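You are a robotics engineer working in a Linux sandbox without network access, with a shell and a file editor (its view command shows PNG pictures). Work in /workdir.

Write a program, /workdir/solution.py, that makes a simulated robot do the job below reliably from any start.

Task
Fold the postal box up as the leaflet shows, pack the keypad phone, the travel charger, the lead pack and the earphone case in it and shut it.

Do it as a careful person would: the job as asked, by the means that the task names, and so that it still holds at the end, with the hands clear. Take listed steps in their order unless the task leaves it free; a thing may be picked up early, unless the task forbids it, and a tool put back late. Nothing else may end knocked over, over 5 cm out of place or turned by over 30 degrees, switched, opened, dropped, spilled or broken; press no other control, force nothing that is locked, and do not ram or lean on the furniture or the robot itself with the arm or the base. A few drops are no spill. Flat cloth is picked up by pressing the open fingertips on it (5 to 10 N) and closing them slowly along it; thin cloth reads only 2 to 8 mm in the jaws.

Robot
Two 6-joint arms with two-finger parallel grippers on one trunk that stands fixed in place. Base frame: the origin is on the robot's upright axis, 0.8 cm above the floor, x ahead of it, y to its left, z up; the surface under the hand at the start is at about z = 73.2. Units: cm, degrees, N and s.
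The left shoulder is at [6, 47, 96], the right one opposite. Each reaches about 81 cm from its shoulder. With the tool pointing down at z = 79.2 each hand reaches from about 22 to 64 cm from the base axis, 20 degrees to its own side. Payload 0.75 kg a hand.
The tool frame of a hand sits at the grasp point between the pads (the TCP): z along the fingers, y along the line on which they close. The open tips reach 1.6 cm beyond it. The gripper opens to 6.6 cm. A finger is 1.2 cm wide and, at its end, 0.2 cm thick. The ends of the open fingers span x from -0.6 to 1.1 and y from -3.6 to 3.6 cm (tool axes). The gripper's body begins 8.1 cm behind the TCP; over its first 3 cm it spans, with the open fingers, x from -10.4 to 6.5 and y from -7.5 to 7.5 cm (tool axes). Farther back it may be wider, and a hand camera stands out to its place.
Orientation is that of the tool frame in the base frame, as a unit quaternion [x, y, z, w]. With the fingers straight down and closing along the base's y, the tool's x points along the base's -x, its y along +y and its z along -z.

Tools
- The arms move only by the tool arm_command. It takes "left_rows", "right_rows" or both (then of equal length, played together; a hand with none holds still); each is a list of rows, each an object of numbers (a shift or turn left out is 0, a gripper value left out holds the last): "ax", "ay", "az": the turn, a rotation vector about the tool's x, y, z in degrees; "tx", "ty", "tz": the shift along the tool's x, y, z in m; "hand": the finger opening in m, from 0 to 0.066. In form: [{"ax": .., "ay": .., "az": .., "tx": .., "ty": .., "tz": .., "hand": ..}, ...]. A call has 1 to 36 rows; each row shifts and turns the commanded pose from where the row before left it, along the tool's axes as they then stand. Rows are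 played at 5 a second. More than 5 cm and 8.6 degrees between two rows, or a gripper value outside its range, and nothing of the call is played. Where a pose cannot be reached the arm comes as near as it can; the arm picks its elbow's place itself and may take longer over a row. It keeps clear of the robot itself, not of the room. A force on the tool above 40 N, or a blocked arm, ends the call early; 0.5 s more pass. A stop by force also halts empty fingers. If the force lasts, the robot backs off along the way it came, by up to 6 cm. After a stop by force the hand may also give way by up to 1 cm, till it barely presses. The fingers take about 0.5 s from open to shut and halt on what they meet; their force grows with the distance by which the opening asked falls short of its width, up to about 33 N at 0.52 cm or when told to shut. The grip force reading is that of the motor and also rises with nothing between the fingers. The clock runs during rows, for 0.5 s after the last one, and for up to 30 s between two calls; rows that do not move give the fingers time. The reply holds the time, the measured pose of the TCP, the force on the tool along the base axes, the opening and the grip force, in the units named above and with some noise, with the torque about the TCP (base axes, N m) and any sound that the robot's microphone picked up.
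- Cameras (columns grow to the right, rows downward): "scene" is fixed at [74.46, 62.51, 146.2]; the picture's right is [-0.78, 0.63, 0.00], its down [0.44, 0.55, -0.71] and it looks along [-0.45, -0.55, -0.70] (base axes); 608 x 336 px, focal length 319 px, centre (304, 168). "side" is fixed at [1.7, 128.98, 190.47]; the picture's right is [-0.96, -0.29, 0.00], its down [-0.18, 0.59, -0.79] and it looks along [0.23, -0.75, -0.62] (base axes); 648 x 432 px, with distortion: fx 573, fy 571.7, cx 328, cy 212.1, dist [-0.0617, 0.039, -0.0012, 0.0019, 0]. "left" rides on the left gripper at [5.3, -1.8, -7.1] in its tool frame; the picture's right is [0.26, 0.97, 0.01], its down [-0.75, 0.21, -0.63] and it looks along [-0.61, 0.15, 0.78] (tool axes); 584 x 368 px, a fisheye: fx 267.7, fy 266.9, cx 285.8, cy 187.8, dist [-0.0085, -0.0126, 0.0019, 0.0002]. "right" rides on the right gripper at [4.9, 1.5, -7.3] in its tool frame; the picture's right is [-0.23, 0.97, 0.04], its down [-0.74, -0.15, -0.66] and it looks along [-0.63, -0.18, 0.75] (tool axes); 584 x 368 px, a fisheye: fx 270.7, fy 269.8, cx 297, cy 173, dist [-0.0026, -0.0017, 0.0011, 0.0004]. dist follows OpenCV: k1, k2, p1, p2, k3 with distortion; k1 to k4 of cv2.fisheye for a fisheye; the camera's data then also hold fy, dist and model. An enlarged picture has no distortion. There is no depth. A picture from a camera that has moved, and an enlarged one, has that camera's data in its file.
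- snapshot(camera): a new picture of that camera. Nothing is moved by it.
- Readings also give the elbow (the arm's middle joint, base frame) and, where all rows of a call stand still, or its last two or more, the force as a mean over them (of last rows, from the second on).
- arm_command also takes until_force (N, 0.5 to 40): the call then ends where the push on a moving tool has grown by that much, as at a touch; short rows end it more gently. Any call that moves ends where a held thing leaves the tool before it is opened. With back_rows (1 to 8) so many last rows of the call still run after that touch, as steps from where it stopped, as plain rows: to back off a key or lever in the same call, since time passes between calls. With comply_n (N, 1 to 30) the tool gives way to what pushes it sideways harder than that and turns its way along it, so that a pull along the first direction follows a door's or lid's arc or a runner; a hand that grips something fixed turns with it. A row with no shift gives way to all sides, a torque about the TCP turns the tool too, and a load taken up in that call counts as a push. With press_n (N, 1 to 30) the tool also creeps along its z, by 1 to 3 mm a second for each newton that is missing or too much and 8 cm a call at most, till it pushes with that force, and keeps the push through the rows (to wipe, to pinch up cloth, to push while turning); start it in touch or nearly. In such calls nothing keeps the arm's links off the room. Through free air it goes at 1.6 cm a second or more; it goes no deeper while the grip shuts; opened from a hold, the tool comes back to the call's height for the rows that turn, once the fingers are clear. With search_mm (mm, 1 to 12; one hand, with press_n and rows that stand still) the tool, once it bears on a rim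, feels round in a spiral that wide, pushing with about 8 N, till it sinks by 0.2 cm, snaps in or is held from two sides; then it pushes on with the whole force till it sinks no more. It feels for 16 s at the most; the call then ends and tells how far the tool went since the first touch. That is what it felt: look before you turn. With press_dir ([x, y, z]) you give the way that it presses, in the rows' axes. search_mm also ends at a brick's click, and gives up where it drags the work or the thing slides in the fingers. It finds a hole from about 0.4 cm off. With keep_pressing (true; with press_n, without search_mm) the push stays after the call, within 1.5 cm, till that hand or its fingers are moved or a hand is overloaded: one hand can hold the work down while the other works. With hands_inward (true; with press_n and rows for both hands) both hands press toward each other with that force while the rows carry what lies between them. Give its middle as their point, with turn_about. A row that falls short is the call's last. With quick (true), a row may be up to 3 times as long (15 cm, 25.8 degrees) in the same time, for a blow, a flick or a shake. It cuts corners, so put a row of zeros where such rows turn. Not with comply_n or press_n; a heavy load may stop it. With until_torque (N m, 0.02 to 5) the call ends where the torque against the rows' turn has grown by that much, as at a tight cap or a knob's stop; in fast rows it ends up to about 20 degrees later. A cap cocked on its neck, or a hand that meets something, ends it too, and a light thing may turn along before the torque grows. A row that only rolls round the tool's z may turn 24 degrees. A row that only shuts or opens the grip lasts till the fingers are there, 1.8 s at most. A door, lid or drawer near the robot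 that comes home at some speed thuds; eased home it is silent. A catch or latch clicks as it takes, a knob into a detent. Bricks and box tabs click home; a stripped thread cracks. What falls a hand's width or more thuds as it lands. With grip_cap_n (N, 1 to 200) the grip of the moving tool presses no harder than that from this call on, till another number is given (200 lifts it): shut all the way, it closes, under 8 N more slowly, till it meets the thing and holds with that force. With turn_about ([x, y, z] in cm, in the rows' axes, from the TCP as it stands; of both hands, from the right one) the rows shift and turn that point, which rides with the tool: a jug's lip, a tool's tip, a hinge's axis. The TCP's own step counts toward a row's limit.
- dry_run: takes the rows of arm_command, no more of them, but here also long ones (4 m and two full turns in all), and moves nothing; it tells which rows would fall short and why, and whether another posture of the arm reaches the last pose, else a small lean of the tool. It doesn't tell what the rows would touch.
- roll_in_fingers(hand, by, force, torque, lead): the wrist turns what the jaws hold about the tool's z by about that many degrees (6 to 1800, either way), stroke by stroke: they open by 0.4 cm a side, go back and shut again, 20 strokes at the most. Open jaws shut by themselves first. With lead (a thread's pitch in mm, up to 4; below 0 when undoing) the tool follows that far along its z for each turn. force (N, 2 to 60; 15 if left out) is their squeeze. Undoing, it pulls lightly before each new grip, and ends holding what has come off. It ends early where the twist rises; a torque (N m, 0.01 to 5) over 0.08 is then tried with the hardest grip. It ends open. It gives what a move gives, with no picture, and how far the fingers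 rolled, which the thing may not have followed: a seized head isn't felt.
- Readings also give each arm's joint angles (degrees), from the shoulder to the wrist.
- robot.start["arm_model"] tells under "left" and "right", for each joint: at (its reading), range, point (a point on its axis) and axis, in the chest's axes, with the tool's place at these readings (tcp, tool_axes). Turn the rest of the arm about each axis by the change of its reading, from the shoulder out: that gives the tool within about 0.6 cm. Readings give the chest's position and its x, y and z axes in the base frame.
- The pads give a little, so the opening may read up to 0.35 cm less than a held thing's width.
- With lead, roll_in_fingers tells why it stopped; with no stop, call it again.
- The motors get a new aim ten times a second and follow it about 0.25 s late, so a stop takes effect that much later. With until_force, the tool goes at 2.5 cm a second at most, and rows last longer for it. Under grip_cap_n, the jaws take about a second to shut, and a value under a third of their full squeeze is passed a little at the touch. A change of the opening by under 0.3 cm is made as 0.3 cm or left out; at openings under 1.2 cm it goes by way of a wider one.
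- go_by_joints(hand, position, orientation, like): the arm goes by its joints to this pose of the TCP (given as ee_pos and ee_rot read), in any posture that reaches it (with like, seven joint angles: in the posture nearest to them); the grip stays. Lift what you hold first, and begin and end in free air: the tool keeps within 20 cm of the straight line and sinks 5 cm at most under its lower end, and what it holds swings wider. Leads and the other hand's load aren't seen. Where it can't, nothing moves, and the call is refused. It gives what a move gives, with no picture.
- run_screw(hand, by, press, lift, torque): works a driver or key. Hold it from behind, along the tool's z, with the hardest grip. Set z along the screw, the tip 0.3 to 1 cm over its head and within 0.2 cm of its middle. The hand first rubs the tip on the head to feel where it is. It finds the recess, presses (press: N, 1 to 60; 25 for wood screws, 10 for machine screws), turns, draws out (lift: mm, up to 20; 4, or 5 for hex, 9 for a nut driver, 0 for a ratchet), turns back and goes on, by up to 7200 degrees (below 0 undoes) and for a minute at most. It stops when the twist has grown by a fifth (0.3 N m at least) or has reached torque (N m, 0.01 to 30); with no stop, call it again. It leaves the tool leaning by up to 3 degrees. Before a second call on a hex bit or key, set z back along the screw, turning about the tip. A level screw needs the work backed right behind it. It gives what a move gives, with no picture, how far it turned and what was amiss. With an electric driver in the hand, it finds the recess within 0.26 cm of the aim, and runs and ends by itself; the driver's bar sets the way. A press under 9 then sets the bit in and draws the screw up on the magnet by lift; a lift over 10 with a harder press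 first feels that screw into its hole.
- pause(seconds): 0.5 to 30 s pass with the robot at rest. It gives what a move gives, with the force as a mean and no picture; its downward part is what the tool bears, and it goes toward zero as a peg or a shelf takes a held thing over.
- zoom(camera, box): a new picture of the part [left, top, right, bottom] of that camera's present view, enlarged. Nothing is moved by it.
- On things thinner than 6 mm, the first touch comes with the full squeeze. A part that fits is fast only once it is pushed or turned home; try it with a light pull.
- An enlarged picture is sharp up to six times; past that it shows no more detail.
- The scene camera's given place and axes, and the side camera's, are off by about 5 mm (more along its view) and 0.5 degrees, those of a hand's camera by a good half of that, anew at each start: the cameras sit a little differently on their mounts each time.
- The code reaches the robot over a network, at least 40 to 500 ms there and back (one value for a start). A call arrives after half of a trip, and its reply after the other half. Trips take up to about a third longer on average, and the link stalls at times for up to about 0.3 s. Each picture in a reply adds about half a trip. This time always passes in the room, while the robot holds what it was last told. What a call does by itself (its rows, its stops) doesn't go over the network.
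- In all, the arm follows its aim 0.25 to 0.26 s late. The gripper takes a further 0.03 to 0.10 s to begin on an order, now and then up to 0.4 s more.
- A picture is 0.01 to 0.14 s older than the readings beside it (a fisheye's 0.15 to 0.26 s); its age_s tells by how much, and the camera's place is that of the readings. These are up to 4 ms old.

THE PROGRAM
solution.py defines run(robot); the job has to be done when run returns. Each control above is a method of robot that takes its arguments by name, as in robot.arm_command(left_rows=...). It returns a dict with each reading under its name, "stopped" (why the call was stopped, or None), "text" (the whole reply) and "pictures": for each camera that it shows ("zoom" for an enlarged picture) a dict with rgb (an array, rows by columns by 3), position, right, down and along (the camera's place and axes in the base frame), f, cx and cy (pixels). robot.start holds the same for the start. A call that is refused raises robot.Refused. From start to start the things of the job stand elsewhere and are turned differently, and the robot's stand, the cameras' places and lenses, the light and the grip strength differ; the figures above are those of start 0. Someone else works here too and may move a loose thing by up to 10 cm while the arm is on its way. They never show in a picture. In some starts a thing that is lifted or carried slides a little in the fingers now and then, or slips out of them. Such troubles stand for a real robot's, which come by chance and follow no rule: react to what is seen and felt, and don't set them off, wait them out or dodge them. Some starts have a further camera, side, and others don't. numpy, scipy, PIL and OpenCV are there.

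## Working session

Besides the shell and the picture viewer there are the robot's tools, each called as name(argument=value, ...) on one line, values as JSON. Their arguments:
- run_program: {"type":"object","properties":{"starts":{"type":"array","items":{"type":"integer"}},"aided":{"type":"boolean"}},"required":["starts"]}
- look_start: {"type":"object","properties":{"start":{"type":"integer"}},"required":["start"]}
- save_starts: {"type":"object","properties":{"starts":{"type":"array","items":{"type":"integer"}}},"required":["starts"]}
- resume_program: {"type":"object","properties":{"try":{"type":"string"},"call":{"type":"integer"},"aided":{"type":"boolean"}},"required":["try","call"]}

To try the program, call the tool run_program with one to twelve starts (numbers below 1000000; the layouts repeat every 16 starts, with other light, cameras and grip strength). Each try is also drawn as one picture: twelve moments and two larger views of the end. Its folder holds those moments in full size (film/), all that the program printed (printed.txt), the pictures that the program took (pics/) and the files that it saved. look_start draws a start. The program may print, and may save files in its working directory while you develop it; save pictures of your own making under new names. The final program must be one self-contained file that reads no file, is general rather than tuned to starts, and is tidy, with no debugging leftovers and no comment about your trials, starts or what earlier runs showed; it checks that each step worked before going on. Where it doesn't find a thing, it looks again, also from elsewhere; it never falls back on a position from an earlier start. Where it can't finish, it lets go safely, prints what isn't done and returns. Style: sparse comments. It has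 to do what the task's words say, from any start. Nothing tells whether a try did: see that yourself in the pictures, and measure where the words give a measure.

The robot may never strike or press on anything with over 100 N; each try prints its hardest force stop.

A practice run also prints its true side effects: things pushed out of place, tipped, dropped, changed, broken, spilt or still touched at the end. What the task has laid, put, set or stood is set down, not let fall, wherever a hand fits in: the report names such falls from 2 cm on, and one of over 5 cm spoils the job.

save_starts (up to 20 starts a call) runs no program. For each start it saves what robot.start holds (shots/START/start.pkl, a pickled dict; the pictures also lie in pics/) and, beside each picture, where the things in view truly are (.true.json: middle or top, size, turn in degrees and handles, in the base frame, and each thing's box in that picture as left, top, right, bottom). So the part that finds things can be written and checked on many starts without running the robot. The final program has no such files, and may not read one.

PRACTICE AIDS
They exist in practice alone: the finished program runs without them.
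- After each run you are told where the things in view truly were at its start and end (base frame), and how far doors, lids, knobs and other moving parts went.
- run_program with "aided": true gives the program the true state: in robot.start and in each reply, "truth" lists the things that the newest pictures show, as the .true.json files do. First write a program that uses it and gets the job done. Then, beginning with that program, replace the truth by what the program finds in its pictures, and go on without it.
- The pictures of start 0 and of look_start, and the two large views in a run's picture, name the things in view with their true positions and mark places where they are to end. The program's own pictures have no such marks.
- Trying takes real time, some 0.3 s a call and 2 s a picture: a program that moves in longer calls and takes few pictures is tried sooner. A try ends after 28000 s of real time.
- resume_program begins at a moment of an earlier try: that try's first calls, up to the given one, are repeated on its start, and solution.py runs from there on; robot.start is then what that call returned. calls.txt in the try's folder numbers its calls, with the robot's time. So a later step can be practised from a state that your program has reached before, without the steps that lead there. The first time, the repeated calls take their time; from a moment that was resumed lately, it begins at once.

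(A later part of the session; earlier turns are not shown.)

run_program(starts=[97,99,101,104,105,106,107,109], aided=true)

```text
start 97: the program ran to its end; ended at 1610 s after 996 calls; force stops 0; side effects: none; picture: runs/087_start97/film.png
truly, at the start (base frame, cm): postal box middle [44.1, -1.0, 75.1], turned -172.0 degrees; keypad phone middle [52.5, -42.3, 75.7], turned -91.0 degrees; postal box inside top [44.2, -1.2, 75.2], turned -172.0 degrees; travel charger middle [38.2, 28.1, 76.0], turned 116.0 degrees; lead pack middle [28.1, 26.5, 75.9], turned -83.0 degrees; earphone case middle [67.6, -35.5, 75.9], turned -66.0 degrees; postal box right front ear middle [29.2, 8.3, 75.1], turned to -0.0 degrees (shut 90.0, open 0.0); postal box inner wall middle [41.9, 15.5, 75.1], turned to -0.0 degrees (shut 90.0, open 0.0); postal box wall top middle [42.3, 12.8, 75.1], turned to -0.0 degrees (shut 90.0, open 0.0); postal box front wall middle [42.7, 10.0, 75.1], turned to -0.0 degrees (shut 90.0, open 0.0); postal box right side middle [30.7, -2.8, 75.1], turned to 0.0 degrees (shut 90.0, open 0.0); postal box right back ear middle [32.2, -13.8, 75.1], turned to 0.0 degrees (shut 90.0, open 0.0); postal box right lid wing middle [34.6, -24.5, 75.1], turned to 0.0 degrees (shut 90.0, open 0.0); postal box back wall middle [45.6, -12.0, 75.1], turned to -0.0 degrees (shut 90.0, open 0.0); postal box left front ear middle [56.1, 12.0, 75.1], turned to -0.0 degrees (shut 90.0, open 0.0); postal box lid middle [47.1, -22.5, 75.1], turned to 0.0 degrees (shut 90.0, open 0.0)
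truly, at the end (base frame, cm): postal box middle [45.9, 0.9, 75.1], turned 159.0 degrees; keypad phone middle [47.7, -4.7, 76.0], turned 69.0 degrees; postal box inside top [45.9, 0.8, 75.2], turned 159.0 degrees; travel charger middle [42.2, 5.7, 76.3], turned -112.0 degrees; lead pack middle [50.7, 1.8, 76.2], turned 69.0 degrees; earphone case middle [38.7, -0.4, 76.2], turned -21.0 degrees; postal box back wall middle [42.8, -7.2, 77.6], turned to 88.0 degrees (shut 90.0, open 0.0); postal box wall top middle [49.0, 8.7, 80.1], turned to 79.9 degrees (shut 90.0, open 0.0); postal box right side middle [35.5, 5.0, 77.6], turned to 89.6 degrees (shut 90.0, open 0.0); postal box left back ear middle [50.7, -9.9, 77.5], turned to 89.5 degrees (shut 90.0, open 0.0); postal box right lid wing middle [35.8, 4.4, 77.8], turned to 90.6 degrees (shut 90.0, open 0.0); postal box front wall middle [49.1, 9.0, 77.6], turned to 89.5 degrees (shut 90.0, open 0.0); postal box right back ear middle [35.1, -3.8, 77.6], turned to 90.2 degrees (shut 90.0, open 0.0); postal box inner wall middle [48.8, 8.4, 77.7], turned to 99.2 degrees (shut 90.0, open 0.0); postal box lid flap middle [48.7, 7.9, 77.3], turned to 85.7 degrees (shut 90.0, open 0.0); postal box lid middle [45.7, 0.3, 79.7], turned to 94.2 degrees (shut 90.0, open 0.0)
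truly, parts that move: postal box right front ear turns from 90 (shut) to 0 (open) degrees: -0 at the start, -78.8 to 169.2 on the way, 89.6 at the end; postal box inner wall turns from 90 (shut) to 0 (open) degrees: -0 at the start, -0 to 111 on the way, 99.2 at the end; postal box wall top turns from 90 (shut) to 0 (open) degrees: -0 at the start, -0 to 98.3 on the way, 79.9 at the end; postal box front wall turns from 90 (shut) to 0 (open) degrees: -0 at the start, -0 to 90.8 on the way, 89.5 at the end; postal box right side turns from 90 (shut) to 0 (open) degrees: 0 at the start, 0 to 161.1 on the way, 89.6 at the end; postal box right back ear turns from 90 (shut) to 0 (open) degrees: 0 at the start, -78.7 to 170.2 on the way, 90.2 at the end; postal box right lid wing turns from 90 (shut) to 0 (open) degrees: 0 at the start, 0 to 169.7 on the way, 90.6 at the end; postal box back wall turns from 90 (shut) to 0 (open) degrees: -0 at the start, -0.4 to 90.5 on the way, 88 at the end

start 99: the program ran to its end; ended at 1730 s after 1156 calls; force stops 0; side effects: none; picture: runs/087_start99/film.png
truly, at the start (base frame, cm): postal box middle [38.6, 10.2, 75.1], turned -179.0 degrees; keypad phone middle [59.1, 43.2, 75.8], turned -23.0 degrees; postal box inside top [38.6, 10.1, 75.2], turned -179.0 degrees; travel charger middle [59.5, -24.5, 76.0], turned -156.0 degrees; lead pack middle [44.7, 36.4, 75.9], turned 133.0 degrees; earphone case middle [61.3, -39.0, 75.9], turned 76.0 degrees; postal box back wall middle [38.8, -0.9, 75.1], turned to -0.0 degrees (shut 90.0, open 0.0); postal box lid middle [38.9, -11.5, 75.1], turned to 0.0 degrees (shut 90.0, open 0.0); postal box right lid wing middle [26.3, -12.0, 75.1], turned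 to 0.0 degrees (shut 90.0, open 0.0); postal box right back ear middle [25.2, -1.0, 75.1], turned to 0.0 degrees (shut 90.0, open 0.0); postal box lid flap middle [39.0, -21.7, 75.1], turned to 0.0 degrees (shut 90.0, open 0.0); postal box left lid wing middle [51.5, -11.7, 75.1], turned to 0.0 degrees (shut 90.0, open 0.0); postal box wall top middle [38.5, 24.1, 75.1], turned to -0.0 degrees (shut 90.0, open 0.0); postal box front wall middle [38.5, 21.4, 75.1], turned to -0.0 degrees (shut 90.0, open 0.0); postal box inner wall middle [38.4, 26.9, 75.1], turned to -0.0 degrees (shut 90.0, open 0.0); postal box right side middle [25.0, 10.1, 75.1], turned to 0.0 degrees (shut 90.0, open 0.0)
truly, at the end (base frame, cm): postal box middle [38.6, 5.6, 75.1], turned -161.0 degrees; keypad phone middle [43.7, 2.6, 76.1], turned -71.0 degrees; postal box inside top [38.7, 5.4, 75.2], turned -161.0 degrees; travel charger middle [33.1, 6.6, 76.3], turned -72.0 degrees; lead pack middle [42.4, 9.8, 76.2], turned -71.0 degrees; earphone case middle [34.2, -0.3, 76.2], turned -161.0 degrees; postal box wall top middle [35.9, 13.5, 80.0], turned to 79.4 degrees (shut 90.0, open 0.0); postal box front wall middle [35.8, 13.8, 77.5], turned to 89.5 degrees (shut 90.0, open 0.0); postal box inner wall middle [36.1, 13.1, 77.7], turned to 99.6 degrees (shut 90.0, open 0.0); postal box lid flap middle [36.2, 12.7, 77.4], turned to 86.7 degrees (shut 90.0, open 0.0); postal box lid middle [38.8, 5.0, 79.7], turned to 93.3 degrees (shut 90.0, open 0.0); postal box right back ear middle [33.3, -5.0, 77.5], turned to 89.5 degrees (shut 90.0, open 0.0); postal box left side middle [49.2, 9.2, 77.5], turned to 89.8 degrees (shut 90.0, open 0.0); postal box left lid wing middle [48.9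, 8.7, 77.8], turned to 88.7 degrees (shut 90.0, open 0.0); postal box right side middle [28.0, 2.0, 77.5], turned to 89.4 degrees (shut 90.0, open 0.0); postal box right lid wing middle [28.6, 1.8, 77.8], turned to 89.4 degrees (shut 90.0, open 0.0)
truly, parts that move: postal box back wall turns from 90 (shut) to 0 (open) degrees: -0 at the start, -1 to 90.6 on the way, 88.5 at the end; postal box lid turns from 90 (shut) to 0 (open) degrees: 0 at the start, -0.3 to 93.3 on the way, 93.3 at the end; postal box right lid wing turns from 90 (shut) to 0 (open) degrees: 0 at the start, 0 to 171.6 on the way, 89.4 at the end; postal box right back ear turns from 90 (shut) to 0 (open) degrees: 0 at the start, -78.9 to 170.4 on the way, 89.5 at the end; postal box lid flap turns from 90 (shut) to 0 (open) degrees: 0 at the start, 0 to 134.4 on the way, 86.7 at the end; postal box left lid wing turns from 90 (shut) to 0 (open) degrees: 0 at the start, 0 to 167.9 on the way, 88.7 at the end; postal box wall top turns from 90 (shut) to 0 (open) degrees: -0 at the start, -0 to 98.4 on the way, 79.4 at the end; postal box front wall turns from 90 (shut) to 0 (open) degrees: -0 at the start, -0 to 90.9 on the way, 89.5 at the end

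start 101: the program ran to its end; ended at 1709 s after 1078 calls; force stops 0; side effects: none; picture: runs/087_start101/film.png
truly, at the start (base frame, cm): postal box middle [49.4, -2.6, 74.7], turned 180.0 degrees; keypad phone middle [35.5, 27.1, 75.3], turned 24.0 degrees; postal box inside top [49.4, -2.7, 74.8], turned 180.0 degrees; travel charger middle [37.9, -43.6, 75.6], turned -73.0 degrees; lead pack middle [49.2, 28.9, 75.6], turned 150.0 degrees; earphone case middle [64.8, -39.0, 75.6], turned -144.0 degrees; postal box right lid wing middle [36.7, -24.5, 74.7], turned to 0.0 degrees (shut 90.0, open 0.0); postal box right front ear middle [35.9, 8.8, 74.7], turned to -0.0 degrees (shut 90.0, open 0.0); postal box right back ear middle [35.8, -13.5, 74.7], turned to 0.0 degrees (shut 90.0, open 0.0); postal box lid middle [49.3, -24.3, 74.7], turned to 0.0 degrees (shut 90.0, open 0.0); postal box right side middle [35.8, -2.4, 74.7], turned to 0.0 degrees (shut 90.0, open 0.0); postal box back wall middle [49.4, -13.7, 74.7], turned to -0.0 degrees (shut 90.0, open 0.0); postal box front wall middle [49.5, 8.6, 74.7], turned to -0.0 degrees (shut 90.0, open 0.0); postal box lid flap middle [49.2, -34.4, 74.7], turned to 0.0 degrees (shut 90.0, open 0.0); postal box wall top middle [49.6, 11.4, 74.7], turned to -0.0 degrees (shut 90.0, open 0.0); postal box inner wall middle [49.6, 14.1, 74.7], turned to -0.0 degrees (shut 90.0, open 0.0)
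truly, at the end (base frame, cm): postal box middle [43.9, 0.7, 74.7], turned -173.0 degrees; keypad phone middle [47.9, -2.6, 75.6], turned -81.0 degrees; postal box inside top [43.9, 0.5, 74.8], turned -173.0 degrees; travel charger middle [38.2, 3.1, 75.9], turned 98.0 degrees; lead pack middle [47.0, 3.9, 75.9], turned -82.0 degrees; earphone case middle [38.2, -4.1, 75.9], turned 8.0 degrees; postal box wall top middle [42.9, 8.9, 79.6], turned to 80.6 degrees (shut 90.0, open 0.0); postal box right back ear middle [36.6, -8.7, 77.1], turned to 89.4 degrees (shut 90.0, open 0.0); postal box front wall middle [42.8, 9.3, 77.1], turned to 89.5 degrees (shut 90.0, open 0.0); postal box inner wall middle [42.9, 8.6, 77.3], turned to 98.4 degrees (shut 90.0, open 0.0); postal box lid flap middle [43.0, 8.1, 77.4], turned to 86.5 degrees (shut 90.0, open 0.0); postal box back wall middle [45.0, -8.1, 77.1], turned to 87.4 degrees (shut 90.0, open 0.0); postal box right lid wing middle [33.3, -1.1, 77.6], turned to 88.2 degrees (shut 90.0, open 0.0); postal box right side middle [32.8, -0.7, 77.1], turned to 89.5 degrees (shut 90.0, open 0.0); postal box left back ear middle [53.3, -6.6, 77.1], turned to 89.4 degrees (shut 90.0, open 0.0); postal box lid middle [44.0, -0.1, 79.5], turned to 93.2 degrees (shut 90.0, open 0.0)
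truly, parts that move: postal box right lid wing turns from 90 (shut) to 0 (open) degrees: 0 at the start, 0 to 168.6 on the way, 88.2 at the end; postal box right front ear turns from 90 (shut) to 0 (open) degrees: -0 at the start, -77.7 to 168.5 on the way, 89.6 at the end; postal box right back ear turns from 90 (shut) to 0 (open) degrees: 0 at the start, -77.6 to 171.3 on the way, 89.4 at the end; postal box lid turns from 90 (shut) to 0 (open) degrees: 0 at the start, -0.4 to 93.2 on the way, 93.2 at the end; postal box right side turns from 90 (shut) to 0 (open) degrees: 0 at the start, 0 to 160.8 on the way, 89.5 at the end; postal box back wall turns from 90 (shut) to 0 (open) degrees: -0 at the start, -0.2 to 90.6 on the way, 87.4 at the end; postal box front wall turns from 90 (shut) to 0 (open) degrees: -0 at the start, -0 to 90.7 on the way, 89.5 at the end; postal box lid flap turns from 90 (shut) to 0 (open) degrees: 0 at the start, 0 to 123.6 on the way, 86.5 at the end

start 104: the program ran to its end; ended at 2155 s after 1161 calls; force stops 0; side effects: none; picture: runs/087_start104/film.png
truly, at the start (base frame, cm): postal box middle [45.3, -1.3, 74.0], turned 169.0 degrees; keypad phone middle [45.4, 33.3, 74.7], turned -114.0 degrees; postal box inside top [45.3, -1.5, 74.1], turned 169.0 degrees; travel charger middle [44.2, -48.2, 75.0], turned 9.0 degrees; lead pack middle [31.8, -44.2, 74.9], turned -13.0 degrees; earphone case middle [62.4, 26.5, 74.9], turned 24.0 degrees; postal box lid flap middle [39.2, -32.6, 74.0], turned to 0.0 degrees (shut 90.0, open 0.0); postal box lid middle [41.2, -22.6, 74.0], turned to 0.0 degrees (shut 90.0, open 0.0); postal box left lid wing middle [53.5, -25.4, 74.0], turned to 0.0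 degrees (shut 90.0, open 0.0); postal box back wall middle [43.2, -12.2, 74.0], turned to -0.0 degrees (shut 90.0, open 0.0); postal box right lid wing middle [28.7, -20.5, 74.0], turned to 0.0 degrees (shut 90.0, open 0.0); postal box left back ear middle [56.6, -14.8, 74.0], turned to 0.0 degrees (shut 90.0, open 0.0); postal box right side middle [31.9, 1.3, 74.0], turned to 0.0 degrees (shut 90.0, open 0.0); postal box right front ear middle [34.1, 12.3, 74.0], turned to -0.0 degrees (shut 90.0, open 0.0); postal box right back ear middle [29.9, -9.6, 74.0], turned to 0.0 degrees (shut 90.0, open 0.0); postal box front wall middle [47.4, 9.6, 74.0], turned to -0.0 degrees (shut 90.0, open 0.0)
truly, at the end (base frame, cm): postal box middle [43.7, 1.6, 74.0], turned -175.0 degrees; keypad phone middle [47.3, -3.3, 75.0], turned 96.0 degrees; postal box inside top [43.7, 1.4, 74.1], turned -175.0 degrees; travel charger middle [38.3, 3.5, 75.3], turned -85.0 degrees; lead pack middle [48.5, 3.6, 75.2], turned 94.0 degrees; earphone case middle [37.8, -3.7, 75.2], turned -176.0 degrees; postal box wall top middle [43.0, 9.9, 78.9], turned to 80.4 degrees (shut 90.0, open 0.0); postal box front wall middle [43.0, 10.3, 76.4], turned to 89.5 degrees (shut 90.0, open 0.0); postal box inner wall middle [43.0, 9.6, 76.6], turned to 98.6 degrees (shut 90.0, open 0.0); postal box lid flap middle [43.1, 9.1, 76.3], turned to 86.0 degrees (shut 90.0, open 0.0); postal box right back ear middle [36.1, -7.4, 76.4], turned to 90.0 degrees (shut 90.0, open 0.0); postal box back wall middle [44.5, -7.1, 76.4], turned to 87.9 degrees (shut 90.0, open 0.0); postal box right side middle [32.6, 0.6, 76.4], turned to 89.5 degrees (shut 90.0, open 0.0); postal box right lid wing middle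 [33.2, 0.3, 76.7], turned to 92.8 degrees (shut 90.0, open 0.0); postal box lid middle [43.8, 0.9, 78.6], turned to 93.9 degrees (shut 90.0, open 0.0); postal box left back ear middle [52.8, -6.0, 76.3], turned to 89.5 degrees (shut 90.0, open 0.0)
truly, parts that move: postal box lid flap turns from 90 (shut) to 0 (open) degrees: 0 at the start, 0 to 126.5 on the way, 86 at the end; postal box lid turns from 90 (shut) to 0 (open) degrees: 0 at the start, -0.3 to 93.9 on the way, 93.9 at the end; postal box left lid wing turns from 90 (shut) to 0 (open) degrees: 0 at the start, 0 to 172 on the way, 91.2 at the end; postal box back wall turns from 90 (shut) to 0 (open) degrees: -0 at the start, -0.4 to 90.6 on the way, 87.9 at the end; postal box right lid wing turns from 90 (shut) to 0 (open) degrees: 0 at the start, 0 to 168.3 on the way, 92.8 at the end; postal box left back ear turns from 90 (shut) to 0 (open) degrees: 0 at the start, -78.9 to 168.7 on the way, 89.5 at the end; postal box right side turns from 90 (shut) to 0 (open) degrees: 0 at the start, 0 to 161.3 on the way, 89.5 at the end; postal box right front ear turns from 90 (shut) to 0 (open) degrees: -0 at the start, -78.9 to 169.8 on the way, 89.6 at the end

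start 105: the program ran to its end; ended at 2947 s after 1451 calls; force stops 5, the hardest at 61 N; side effects: none; picture: runs/087_start105/film.png
truly, at the start (base frame, cm): postal box middle [32.4, 2.6, 74.9], turned -164.0 degrees; keypad phone middle [37.2, -42.5, 75.6], turned -108.0 degrees; postal box inside top [32.5, 2.4, 75.1], turned -164.0 degrees; travel charger middle [55.5, -36.1, 75.8], turned 128.0 degrees; lead pack middle [26.9, 40.3, 75.9], turned -109.0 degrees; earphone case middle [42.4, 24.5, 75.8], turned 56.0 degrees; postal box left front ear middle [42.4, 17.1, 74.9], turned to -0.0 degrees (shut 90.0, open 0.0); postal box back wall middle [35.5, -8.1, 74.9], turned to -0.0 degrees (shut 90.0, open 0.0); postal box wall top middle [28.6, 15.9, 74.9], turned to -0.0 degrees (shut 90.0, open 0.0); postal box inner wall middle [27.8, 18.6, 74.9], turned to -0.0 degrees (shut 90.0, open 0.0); postal box front wall middle [29.3, 13.2, 74.9], turned to -0.0 degrees (shut 90.0, open 0.0); postal box lid middle [38.5, -18.3, 74.9], turned to 0.0 degrees (shut 90.0, open 0.0); postal box right back ear middle [22.4, -11.9, 74.9], turned to 0.0 degrees (shut 90.0, open 0.0); postal box right lid wing middle [26.5, -22.1, 74.9], turned to 0.0 degrees (shut 90.0, open 0.0); postal box left side middle [45.5, 6.3, 74.9], turned to 0.0 degrees (shut 90.0, open 0.0); postal box right side middle [19.4, -1.2, 74.9], turned to 0.0 degrees (shut 90.0, open 0.0)
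truly, at the end (base frame, cm): postal box middle [32.3, 4.1, 74.9], turned -170.0 degrees; keypad phone middle [36.2, 1.4, 75.9], turned 105.0 degrees; postal box inside top [32.4, 3.9, 75.1], turned -170.0 degrees; earphone case middle [26.1, -0.8, 76.1], turned -167.0 degrees; postal box wall top middle [30.9, 12.3, 79.9], turned to 80.1 degrees (shut 90.0, open 0.0); postal box lid flap middle [31.1, 11.5, 79.1], turned to 90.0 degrees (shut 90.0, open 0.0); postal box front wall middle [30.9, 12.7, 77.4], turned to 89.5 degrees (shut 90.0, open 0.0); postal box inner wall middle [31.0, 12.0, 77.6], turned to 98.9 degrees (shut 90.0, open 0.0); postal box right front ear middle [22.8, 11.0, 77.4], turned to 89.6 degrees (shut 90.0, open 0.0); postal box lid middle [32.5, 3.3, 80.5], turned to 88.5 degrees (shut 90.0, open 0.0); postal box right back ear middle [25.4, -5.5, 77.4], turned to 89.4 degrees (shut 90.0, open 0.0); postal box left lid wing middle [43.0, 5.6, 78.6], turned to 87.9 degrees (shut 90.0, open 0.0); postal box back wall middle [33.8, -4.6, 77.4], turned to 87.1 degrees (shut 90.0, open 0.0); postal box left side middle [43.4, 6.0, 77.4], turned to 89.4 degrees (shut 90.0, open 0.0); postal box right lid wing middle [21.9, 2.0, 78.6], turned to 91.3 degrees (shut 90.0, open 0.0); postal box left back ear middle [42.0, -2.7, 77.4], turned to 89.4 degrees (shut 90.0, open 0.0)
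truly, parts that move: postal box left front ear turns from 90 (shut) to 0 (open) degrees: -0 at the start, -78.9 to 172 on the way, 89.6 at the end; postal box back wall turns from 90 (shut) to 0 (open) degrees: -0 at the start, -1.2 to 90.5 on the way, 87.1 at the end; postal box wall top turns from 90 (shut) to 0 (open) degrees: -0 at the start, -1.2 to 98 on the way, 80.1 at the end; postal box inner wall turns from 90 (shut) to 0 (open) degrees: -0 at the start, -1.6 to 111.5 on the way, 98.9 at the end; postal box front wall turns from 90 (shut) to 0 (open) degrees: -0 at the start, -0 to 90.8 on the way, 89.5 at the end; postal box lid turns from 90 (shut) to 0 (open) degrees: 0 at the start, -0.4 to 91.7 on the way, 88.5 at the end; postal box right back ear turns from 90 (shut) to 0 (open) degrees: 0 at the start, -78.1 to 172 on the way, 89.4 at the end; postal box right lid wing turns from 90 (shut) to 0 (open) degrees: 0 at the start, 0 to 169.7 on the way, 91.3 at the end

start 106: the program ran to its end; ended at 1763 s after 1034 calls; force stops 0; side effects: none; picture: runs/087_start106/film.png
truly, at the start (base frame, cm): postal box middle [41.3, 9.3, 73.8], turned -175.0 degrees; keypad phone middle [30.0, 34.4, 74.4], turned 60.0 degrees; postal box inside top [41.3, 9.1, 73.9], turned -175.0 degrees; travel charger middle [53.8, -35.7, 74.7], turned 140.0 degrees; lead pack middle [40.4, -36.9, 74.7], turned 15.0 degrees; earphone case middle [43.9, 41.1, 74.7], turned -177.0 degrees; postal box wall top middle [40.1, 23.2, 73.8], turned to -0.0 degrees (shut 90.0, open 0.0); postal box inner wall middle [39.9, 25.9, 73.8], turned to -0.0 degrees (shut 90.0, open 0.0); postal box front wall middle [40.4, 20.4, 73.8], turned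 to -0.0 degrees (shut 90.0, open 0.0); postal box right front ear middle [26.8, 19.4, 73.8], turned to -0.0 degrees (shut 90.0, open 0.0); postal box right lid wing middle [30.5, -13.7, 73.8], turned to 0.0 degrees (shut 90.0, open 0.0); postal box right back ear middle [28.6, -2.9, 73.8], turned to 0.0 degrees (shut 90.0, open 0.0); postal box right side middle [27.7, 8.2, 73.8], turned to 0.0 degrees (shut 90.0, open 0.0); postal box left front ear middle [53.9, 21.6, 73.8], turned to -0.0 degrees (shut 90.0, open 0.0); postal box lid middle [43.0, -12.4, 73.8], turned to 0.0 degrees (shut 90.0, open 0.0); postal box back wall middle [42.2, -1.8, 73.8], turned to -0.0 degrees (shut 90.0, open 0.0)
truly, at the end (base frame, cm): postal box middle [37.3, -0.2, 73.8], turned -168.0 degrees; postal box inside top [37.3, -0.4, 73.9], turned -168.0 degrees; postal box right back ear middle [30.7, -10.0, 76.3], turned to 89.6 degrees (shut 90.0, open 0.0); postal box wall top middle [35.6, 8.0, 78.7], turned to 81.1 degrees (shut 90.0, open 0.0); postal box back wall middle [39.0, -8.7, 76.2], turned to 88.4 degrees (shut 90.0, open 0.0); postal box front wall middle [35.5, 8.3, 76.2], turned to 89.5 degrees (shut 90.0, open 0.0); postal box inner wall middle [35.7, 7.6, 76.4], turned to 98.0 degrees (shut 90.0, open 0.0); postal box lid flap middle [35.7, 7.2, 76.2], turned to 86.6 degrees (shut 90.0, open 0.0); postal box left back ear middle [47.1, -6.7, 76.2], turned to 89.5 degrees (shut 90.0, open 0.0); postal box right lid wing middle [26.8, -2.7, 76.5], turned to 87.8 degrees (shut 90.0, open 0.0); postal box right side middle [26.3, -2.4, 76.2], turned to 89.4 degrees (shut 90.0, open 0.0); postal box lid middle [37.4, -0.8, 78.4], turned to 93.3 degrees (shut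 90.0, open 0.0); postal box left side middle [48.2, 2.0, 76.2], turned to 90.4 degrees (shut 90.0, open 0.0); postal box left lid wing middle [47.8, 1.6, 76.5], turned to 91.6 degrees (shut 90.0, open 0.0); label carton middle [71.0, 47.9, 81.7], turned -166.0 degrees
truly, parts that move: postal box wall top turns from 90 (shut) to 0 (open) degrees: -0 at the start, -0 to 97.6 on the way, 81.1 at the end; postal box inner wall turns from 90 (shut) to 0 (open) degrees: -0 at the start, -0.1 to 105.5 on the way, 98 at the end; postal box front wall turns from 90 (shut) to 0 (open) degrees: -0 at the start, -0 to 91.3 on the way, 89.5 at the end; postal box right front ear turns from 90 (shut) to 0 (open) degrees: -0 at the start, -78.2 to 168.6 on the way, 89.6 at the end; postal box right lid wing turns from 90 (shut) to 0 (open) degrees: 0 at the start, 0 to 169.2 on the way, 87.8 at the end; postal box right back ear turns from 90 (shut) to 0 (open) degrees: 0 at the start, -78.2 to 170.7 on the way, 89.6 at the end; postal box right side turns from 90 (shut) to 0 (open) degrees: 0 at the start, 0 to 161 on the way, 89.4 at the end; postal box left front ear turns from 90 (shut) to 0 (open) degrees: -0 at the start, -78.9 to 168.9 on the way, 89.6 at the end

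start 107: the program ran to its end; ended at 1975 s after 1465 calls; force stops 0; side effects: none; picture: runs/087_start107/film.png
truly, at the start (base frame, cm): postal box middle [37.9, -7.6, 74.4], turned 158.0 degrees; keypad phone middle [38.1, 38.3, 75.1], turned 170.0 degrees; postal box inside top [37.8, -7.7, 74.6], turned 158.0 degrees; travel charger middle [52.7, -32.0, 75.4], turned -142.0 degrees; lead pack middle [38.7, -49.0, 75.2], turned -4.0 degrees; earphone case middle [62.9, 24.4, 75.4], turned -156.0 degrees; postal box inner wall middle [44.2, 7.8, 74.4], turned to -0.0 degrees (shut 90.0, open 0.0); postal box wall top middle [43.2, 5.3, 74.4], turned to -0.0 degrees (shut 90.0, open 0.0); postal box right front ear middle [29.6, 8.0, 74.4], turned to -0.0 degrees (shut 90.0, open 0.0); postal box front wall middle [42.1, 2.7, 74.4], turned to -0.0 degrees (shut 90.0, open 0.0); postal box back wall middle [33.6, -17.9, 74.4], turned to -0.0 degrees (shut 90.0, open 0.0); postal box left back ear middle [46.2, -23.0, 74.4], turned to 0.0 degrees (shut 90.0, open 0.0); postal box lid middle [29.6, -27.7, 74.4], turned to 0.0 degrees (shut 90.0, open 0.0); postal box right side middle [25.3, -2.4, 74.4], turned to 0.0 degrees (shut 90.0, open 0.0); postal box left lid wing middle [41.2, -32.8, 74.4], turned to 0.0 degrees (shut 90.0, open 0.0); postal box left side middle [50.5, -12.7, 74.4], turned to 0.0 degrees (shut 90.0, open 0.0)
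truly, at the end (base frame, cm): postal box middle [44.0, -4.3, 74.4], turned 154.0 degrees; keypad phone middle [45.8, -10.0, 75.4], turned -116.0 degrees; postal box inside top [43.9, -4.5, 74.6], turned 154.0 degrees; travel charger middle [40.7, 0.8, 75.7], turned 64.0 degrees; lead pack middle [48.8, -3.7, 75.5], turned -116.0 degrees; earphone case middle [63.7, 24.2, 75.4], turned -154.0 degrees; postal box lid flap middle [33.4, -26.3, 89.8], turned to 67.2 degrees (shut 90.0, open 0.0); postal box lid middle [35.8, -21.3, 82.6], turned to 5.5 degrees (shut 90.0, open 0.0); postal box left lid wing middle [45.9, -25.0, 84.2], turned to 89.9 degrees (shut 90.0, open 0.0); postal box right lid wing middle [26.7, -15.8, 84.2], turned to 91.9 degrees (shut 90.0, open 0.0); postal box back wall middle [39.4, -13.9, 75.9], turned to 35.1 degrees (shut 90.0, open 0.0); postal box left back ear middle [47.9, -15.6, 76.9], turned to 87.5 degrees (shut 90.0, open 0.0); postal box right back ear middle [32.7, -8.2, 77.0], turned to 86.8 degrees (shut 90.0, open 0.0); postal box right front ear middle [40.2, 6.8, 77.0], turned to 89.7 degrees (shut 90.0, open 0.0); postal box wall top middle [47.6, 3.2, 79.4], turned to 77.6 degrees (shut 90.0, open 0.0); postal box left side middle [54.1, -9.2, 76.9], turned to 89.3 degrees (shut 90.0, open 0.0)
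truly, parts that move: postal box inner wall turns from 90 (shut) to 0 (open) degrees: -0 at the start, -0.2 to 110.8 on the way, 101.4 at the end; postal box wall top turns from 90 (shut) to 0 (open) degrees: -0 at the start, -0 to 97 on the way, 77.6 at the end; postal box right front ear turns from 90 (shut) to 0 (open) degrees: -0 at the start, -77.6 to 166.6 on the way, 89.7 at the end; postal box front wall turns from 90 (shut) to 0 (open) degrees: -0 at the start, -0 to 91.4 on the way, 89.6 at the end; postal box back wall turns from 90 (shut) to 0 (open) degrees: -0 at the start, -0.2 to 91.1 on the way, 35.1 at the end; postal box left back ear turns from 90 (shut) to 0 (open) degrees: 0 at the start, -78.9 to 172 on the way, 87.5 at the end; postal box lid turns from 90 (shut) to 0 (open) degrees: 0 at the start, -0.4 to 22.9 on the way, 5.5 at the end; postal box right side turns from 90 (shut) to 0 (open) degrees: 0 at the start, 0 to 160.8 on the way, 88.6 at the end

start 109: the program ran to its end; ended at 2057 s after 1181 calls; force stops 5, the hardest at 46 N; side effects: none; picture: runs/087_start109/film.png
truly, at the start (base frame, cm): postal box middle [38.6, -0.5, 73.7], turned 170.0 degrees; keypad phone middle [32.9, 32.8, 74.4], turned -156.0 degrees; postal box inside top [38.6, -0.7, 73.9], turned 170.0 degrees; travel charger middle [53.8, -32.4, 74.6], turned -40.0 degrees; lead pack middle [43.9, 28.9, 74.5], turned -20.0 degrees; earphone case middle [35.8, -41.4, 74.7], turned 174.0 degrees; postal box inner wall middle [41.4, 15.9, 73.7], turned to -0.0 degrees (shut 90.0, open 0.0); postal box wall top middle [41.0, 13.2, 73.7], turned to -0.0 degrees (shut 90.0, open 0.0); postal box front wall middle [40.5, 10.5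, 73.7], turned to -0.0 degrees (shut 90.0, open 0.0); postal box right front ear middle [27.1, 12.9, 73.7], turned to -0.0 degrees (shut 90.0, open 0.0); postal box back wall middle [36.8, -11.5, 73.7], turned to -0.0 degrees (shut 90.0, open 0.0); postal box lid middle [35.0, -21.9, 73.7], turned to 0.0 degrees (shut 90.0, open 0.0); postal box right back ear middle [23.4, -9.1, 73.7], turned to 0.0 degrees (shut 90.0, open 0.0); postal box left front ear middle [53.9, 8.3, 73.7], turned to -0.0 degrees (shut 90.0, open 0.0); postal box right lid wing middle [22.5, -20.1, 73.7], turned to 0.0 degrees (shut 90.0, open 0.0); postal box right side middle [25.2, 1.8, 73.7], turned to 0.0 degrees (shut 90.0, open 0.0)
truly, at the end (base frame, cm): postal box middle [37.7, 19.4, 73.7], turned -170.0 degrees; keypad phone middle [41.0, 20.6, 74.7], turned 98.0 degrees; travel charger middle [31.6, 24.1, 74.9], turned -81.0 degrees; lead pack middle [41.1, 25.4, 74.8], turned -83.0 degrees; earphone case middle [30.4, 18.9, 75.0], turned 9.0 degrees; postal box wall top middle [36.3, 27.7, 78.7], turned to 86.2 degrees (shut 90.0, open 0.0); postal box lid flap middle [36.4, 26.8, 77.8], turned to 89.9 degrees (shut 90.0, open 0.0); postal box front wall middle [36.2, 28.0, 76.2], turned to 89.4 degrees (shut 90.0, open 0.0); postal box inner wall middle [36.3, 27.3, 76.3], turned to 93.0 degrees (shut 90.0, open 0.0); postal box right front ear middle [28.1, 26.3, 76.2], turned to 89.6 degrees (shut 90.0, open 0.0); postal box lid middle [37.8, 18.7, 79.3], turned to 88.6 degrees (shut 90.0, open 0.0); postal box right lid wing middle [27.2, 17.3, 77.4], turned to 89.8 degrees (shut 90.0, open 0.0); postal box right side middle [26.6, 17.6, 76.2], turned to 89.1 degrees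 (shut 90.0, open 0.0); postal box left lid wing middle [48.2, 20.9, 77.4], turned to 91.4 degrees (shut 90.0, open 0.0); postal box left side middle [48.6, 21.3, 76.2], turned to 91.2 degrees (shut 90.0, open 0.0); postal box right back ear middle [30.8, 9.8, 76.2], turned to 89.4 degrees (shut 90.0, open 0.0)
truly, parts that move: postal box inner wall turns from 90 (shut) to 0 (open) degrees: -0 at the start, -1.5 to 108.9 on the way, 93 at the end; postal box wall top turns from 90 (shut) to 0 (open) degrees: -0 at the start, -0 to 98.6 on the way, 86.2 at the end; postal box front wall turns from 90 (shut) to 0 (open) degrees: -0 at the start, -0 to 91 on the way, 89.4 at the end; postal box right front ear turns from 90 (shut) to 0 (open) degrees: -0 at the start, -78.9 to 165.9 on the way, 89.6 at the end; postal box back wall turns from 90 (shut) to 0 (open) degrees: -0 at the start, -0.6 to 90.9 on the way, 87.1 at the end; postal box lid turns from 90 (shut) to 0 (open) degrees: 0 at the start, -0.4 to 88.9 on the way, 88.6 at the end; postal box right back ear turns from 90 (shut) to 0 (open) degrees: 0 at the start, -78.9 to 172 on the way, 89.4 at the end; postal box left front ear turns from 90 (shut) to 0 (open) degrees: -0 at the start, -78.9 to 172 on the way, 89.6 at the end
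```

```bash
cd /workdir; cat > sm.sh <<'EOF'
# one-paragraph summary of a run's dev log
for r in "$@"; do echo "== $r $(ls /workdir/runs/$r/pics | grep -c '^000_side.png')side"; awk '/^CK/{printf " %s:%s",$2,($3=="Put"?$5:($3=="Tuck"?substr($4,1,1) $5:($3=="Sweep"?$4:$3)));next} /^ place/{printf " [mv]";next} /^trying again/{s=$0;sub(/trying again: /,"",s);sub(/ \(the readings.*/,"",s);printf " {%s}",substr(s,1,60);next} /^  TEXT/{printf " T";next} /UNSURE/{printf " ?";next} /^  look/{printf ".";next} /^(DONE|survey|  *)/{next} {printf " <<%s>>",substr($0,1,90)} END{print ""}' /workdir/runs/$r/dev.txt; done
EOF
bash sm.sh 087_start{97,99,101,104,105,106,107,109}
```

```text
== 087_start97 1side
 65:side+... 111:side- [mv]... ? ? ? ? ? ?.. 226:bear+.. 254:fear-.. 283:fear+ [mv].... 333:bear- [mv].... 385:bear-.. 412:side+.. 440:side-.. 468:Roll.... 542:wing- [mv]...... 621:wing+.... 677:flap... 718:Lid... 758:case [mv].... 815:phone [mv].... 872:pack.. 904:charger... 947:Shut..
== 087_start99 1side
 64:side-... 109:side+ [mv]..... 200:bear+.. 227:bear+.. 253:fear-.. 282:fear+.. 309:bear- [mv].... 401:bear-.. 428:side+.. 454:side-.. 483:Roll [mv]...... 575:wing+...... 651:wing- [mv].. [mv]..... 759:flap.... 809:Lid [mv]..... 878:case.. 911:phone {the fingers do not get round the keypad phone}. 927:phone {the fingers do not get round the keypad phone}. 943:phone {the fingers do not get round the keypad phone}. 959:phone {the fingers do not get round the keypad phone}. 975:pack.. 1008:charger [mv].... 1068:phone... 1107:Shut..
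== 087_start101 1side
 64:side+..... 131:side- [mv]..... 241:side-.. 276:bear+.. 304:fear-.. 332:fear+ [mv].... 382:bear- [mv].... 433:bear-.. 459:side+.. 488:side-.. 515:Roll.... 585:wing- [mv]....... 674:wing+...... 749:flap... 791:Lid [mv]..... 856:case.. 889:phone.. 922:pack.. 955:charger [mv]..... 1028:Shut..
== 087_start104 1side
 65:side+ [mv]....... 158:side+.. 190:side+.. 225:side- [mv].. [mv].... 344:fear+.. 371:bear+.. 398:bear-.. 424:bear-.. 450:fear- [mv].... 499:side+.. 528:side-.. 557:Roll [mv]....... 659:wing+ [mv]..... 727:wing-.... 782:flap... 821:Lid [mv]..... 888:case.. 921:phone.. 953:pack [mv].... 1012:charger... 1056:Shut ?. ?. 1112:Shut..
== 087_start105 1side
 65:side-... 111:side+ [mv].. [mv].. [mv]...... 274:fear+ [mv].... 325:bear+.. 351:bear- [mv]. T T T... 403:fear-.. 431:side-.. 460:side+.. 487:Roll. {the box has moved}. 505:Roll.... 575:wing+ [mv]..... 660:wing+ [mv].... 735:wing- [mv]..... 822:flap. {stopped in row 8 (right hand): the force on the tool passed }. 845:flap. {stopped in row 9 (right hand): the force on the tool passed }. 868:flap... 909:Lid [mv]... ? ?. ?. 984:case.. 1023:phone.. 1056:pack.. 1089:charger [mv].... ? ? ? 1163:Shut. {stopped in row 3 (right hand): the force on the tool passed }. 1184:Shut. {the box has moved}. 1195:Shut. {the box has moved} ? ? ? <<the box does not look as it should>>. 1219:Shut [mv].. [mv]. {the box has moved}. 1252:Shut [mv].. [mv] {the hands find no room} ?. 1283:Shut [mv] {the hands find no room}. <<the lid does not stay shut>>. 1293:Shut [mv]. {stopped in row 4 (right hand): the force on the tool passed } ? ? ? 1316:Shut [mv]. {stopped in row 4 (right hand): the force on the tool passed } ? ? ? 1340:Shut [mv] {the hands find no room}. <<the lid does not stay shut>>. 1350:Shut.. 1402:Shut..
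== 087_start106 1side
 64:side+ [mv]..... 182:side- [mv]..... 253:bear+.. 281:bear+.. 307:fear-.. 335:fear+ [mv].... 383:bear-.. 412:side+.. 440:side-.. 467:Roll.... 534:wing- [mv]..... 617:wing+ [mv]...... 692:flap [mv]..... 756:Lid [mv]..... 819:case.. 850:phone.. 882:pack [mv].... 937:charger... 985:Shut..
== 087_start107 1side
 64:side-... 110:side+ [mv]...... 208:fear+.. 235:bear-.. 263:bear+.. 288:fear- [mv].... 339:side+.. 367:side-.. 395:Roll... 464:Roll.. 508:wing- [mv]..... 575:wing+ [mv]..... 643:flap... 684:Lid... 728:case {the fingers do not get round the earphone case}. 744:case {the fingers do not get round the earphone case}. 760:case {the fingers do not get round the earphone case}. 776:case {the fingers do not get round the earphone case}. 792:phone.. 825:pack [mv].... 884:charger {the travel charger has moved}. 893:charger {the travel charger has moved}. 902:charger.. 935:case [mv].. {the fingers do not get round the earphone case}. 977:case {the fingers do not get round the earphone case}. 993:case {the fingers do not get round the earphone case}. 1009:case {the fingers do not get round the earphone case}. <<not in the box: earphone case>> 1033:case {the fingers do not get round the earphone case}. 1050:case {the fingers do not get round the earphone case}. 1066:case {the fingers do not get round the earphone case}. 1082:case {the fingers do not get round the earphone case}. 1104:case {the fingers do not get round the earphone case}. 1120:case {the fingers do not get round the earphone case}. 1136:case {the fingers do not get round the earphone case}. 1152:case {the fingers do not get round the earphone case}. <<not in the box: earphone case>> 1176:case {the fingers do not get round the earphone case}. 1193:case {the fingers do not get round the earphone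 case}. 1209:case {the fingers do not get round the earphone case}. 1225:case {the fingers do not get round the earphone case}. 1253:case {the fingers do not get round the earphone case}. 1269:case {the fingers do not get round the earphone case}. 1285:case {the fingers do not get round the earphone case}. 1301:case {the fingers do not get round the earphone case}. <<not in the box: earphone case>> 1325:case {the fingers do not get round the earphone case}. 1341:case {the fingers do not get round the earphone case}. 1357:case {the fingers do not get round the earphone case}. 1373:case {the fingers do not get round the earphone case}. 1395:case {the fingers do not get round the earphone case}. 1411:case {the fingers do not get round the earphone case}. 1427:case {the fingers do not get round the earphone case}. 1443:case {the fingers do not get round the earphone case}. <<not in the box: earphone case>> <<not done: pack, shut lid>>
== 087_start109 1side
 64:side- [mv]..... 160:side+ [mv]..... 229:bear-.. 256:bear-.. 284:bear+.. 311:fear+.. 338:fear- [mv].... 389:side+.. 417:side-.. 446:Roll.... 511:wing- [mv]..... 579:wing+.... 633:flap... 674:Lid. {stopped in row 7 (right hand): the force on the tool passed }. 695:Lid. {stopped in row 7 (right hand): the force on the tool passed }. 717:Lid [mv].. [mv].. [mv] {stopped in row 1 (left hand): the force on the tool passed i}. 767:Lid [mv].. {stopped in row 4 (left hand): the force on the tool passed i}. 795:Lid {stopped in row 4 (left hand): the force on the tool passed i}. <<the back does not stay folded>> 803:Lid... 847:case.. 880:phone [mv].... 933:pack.. 965:charger [mv]..... 1033:Shut.. 1082:Shut.. 1134:Shut..
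```

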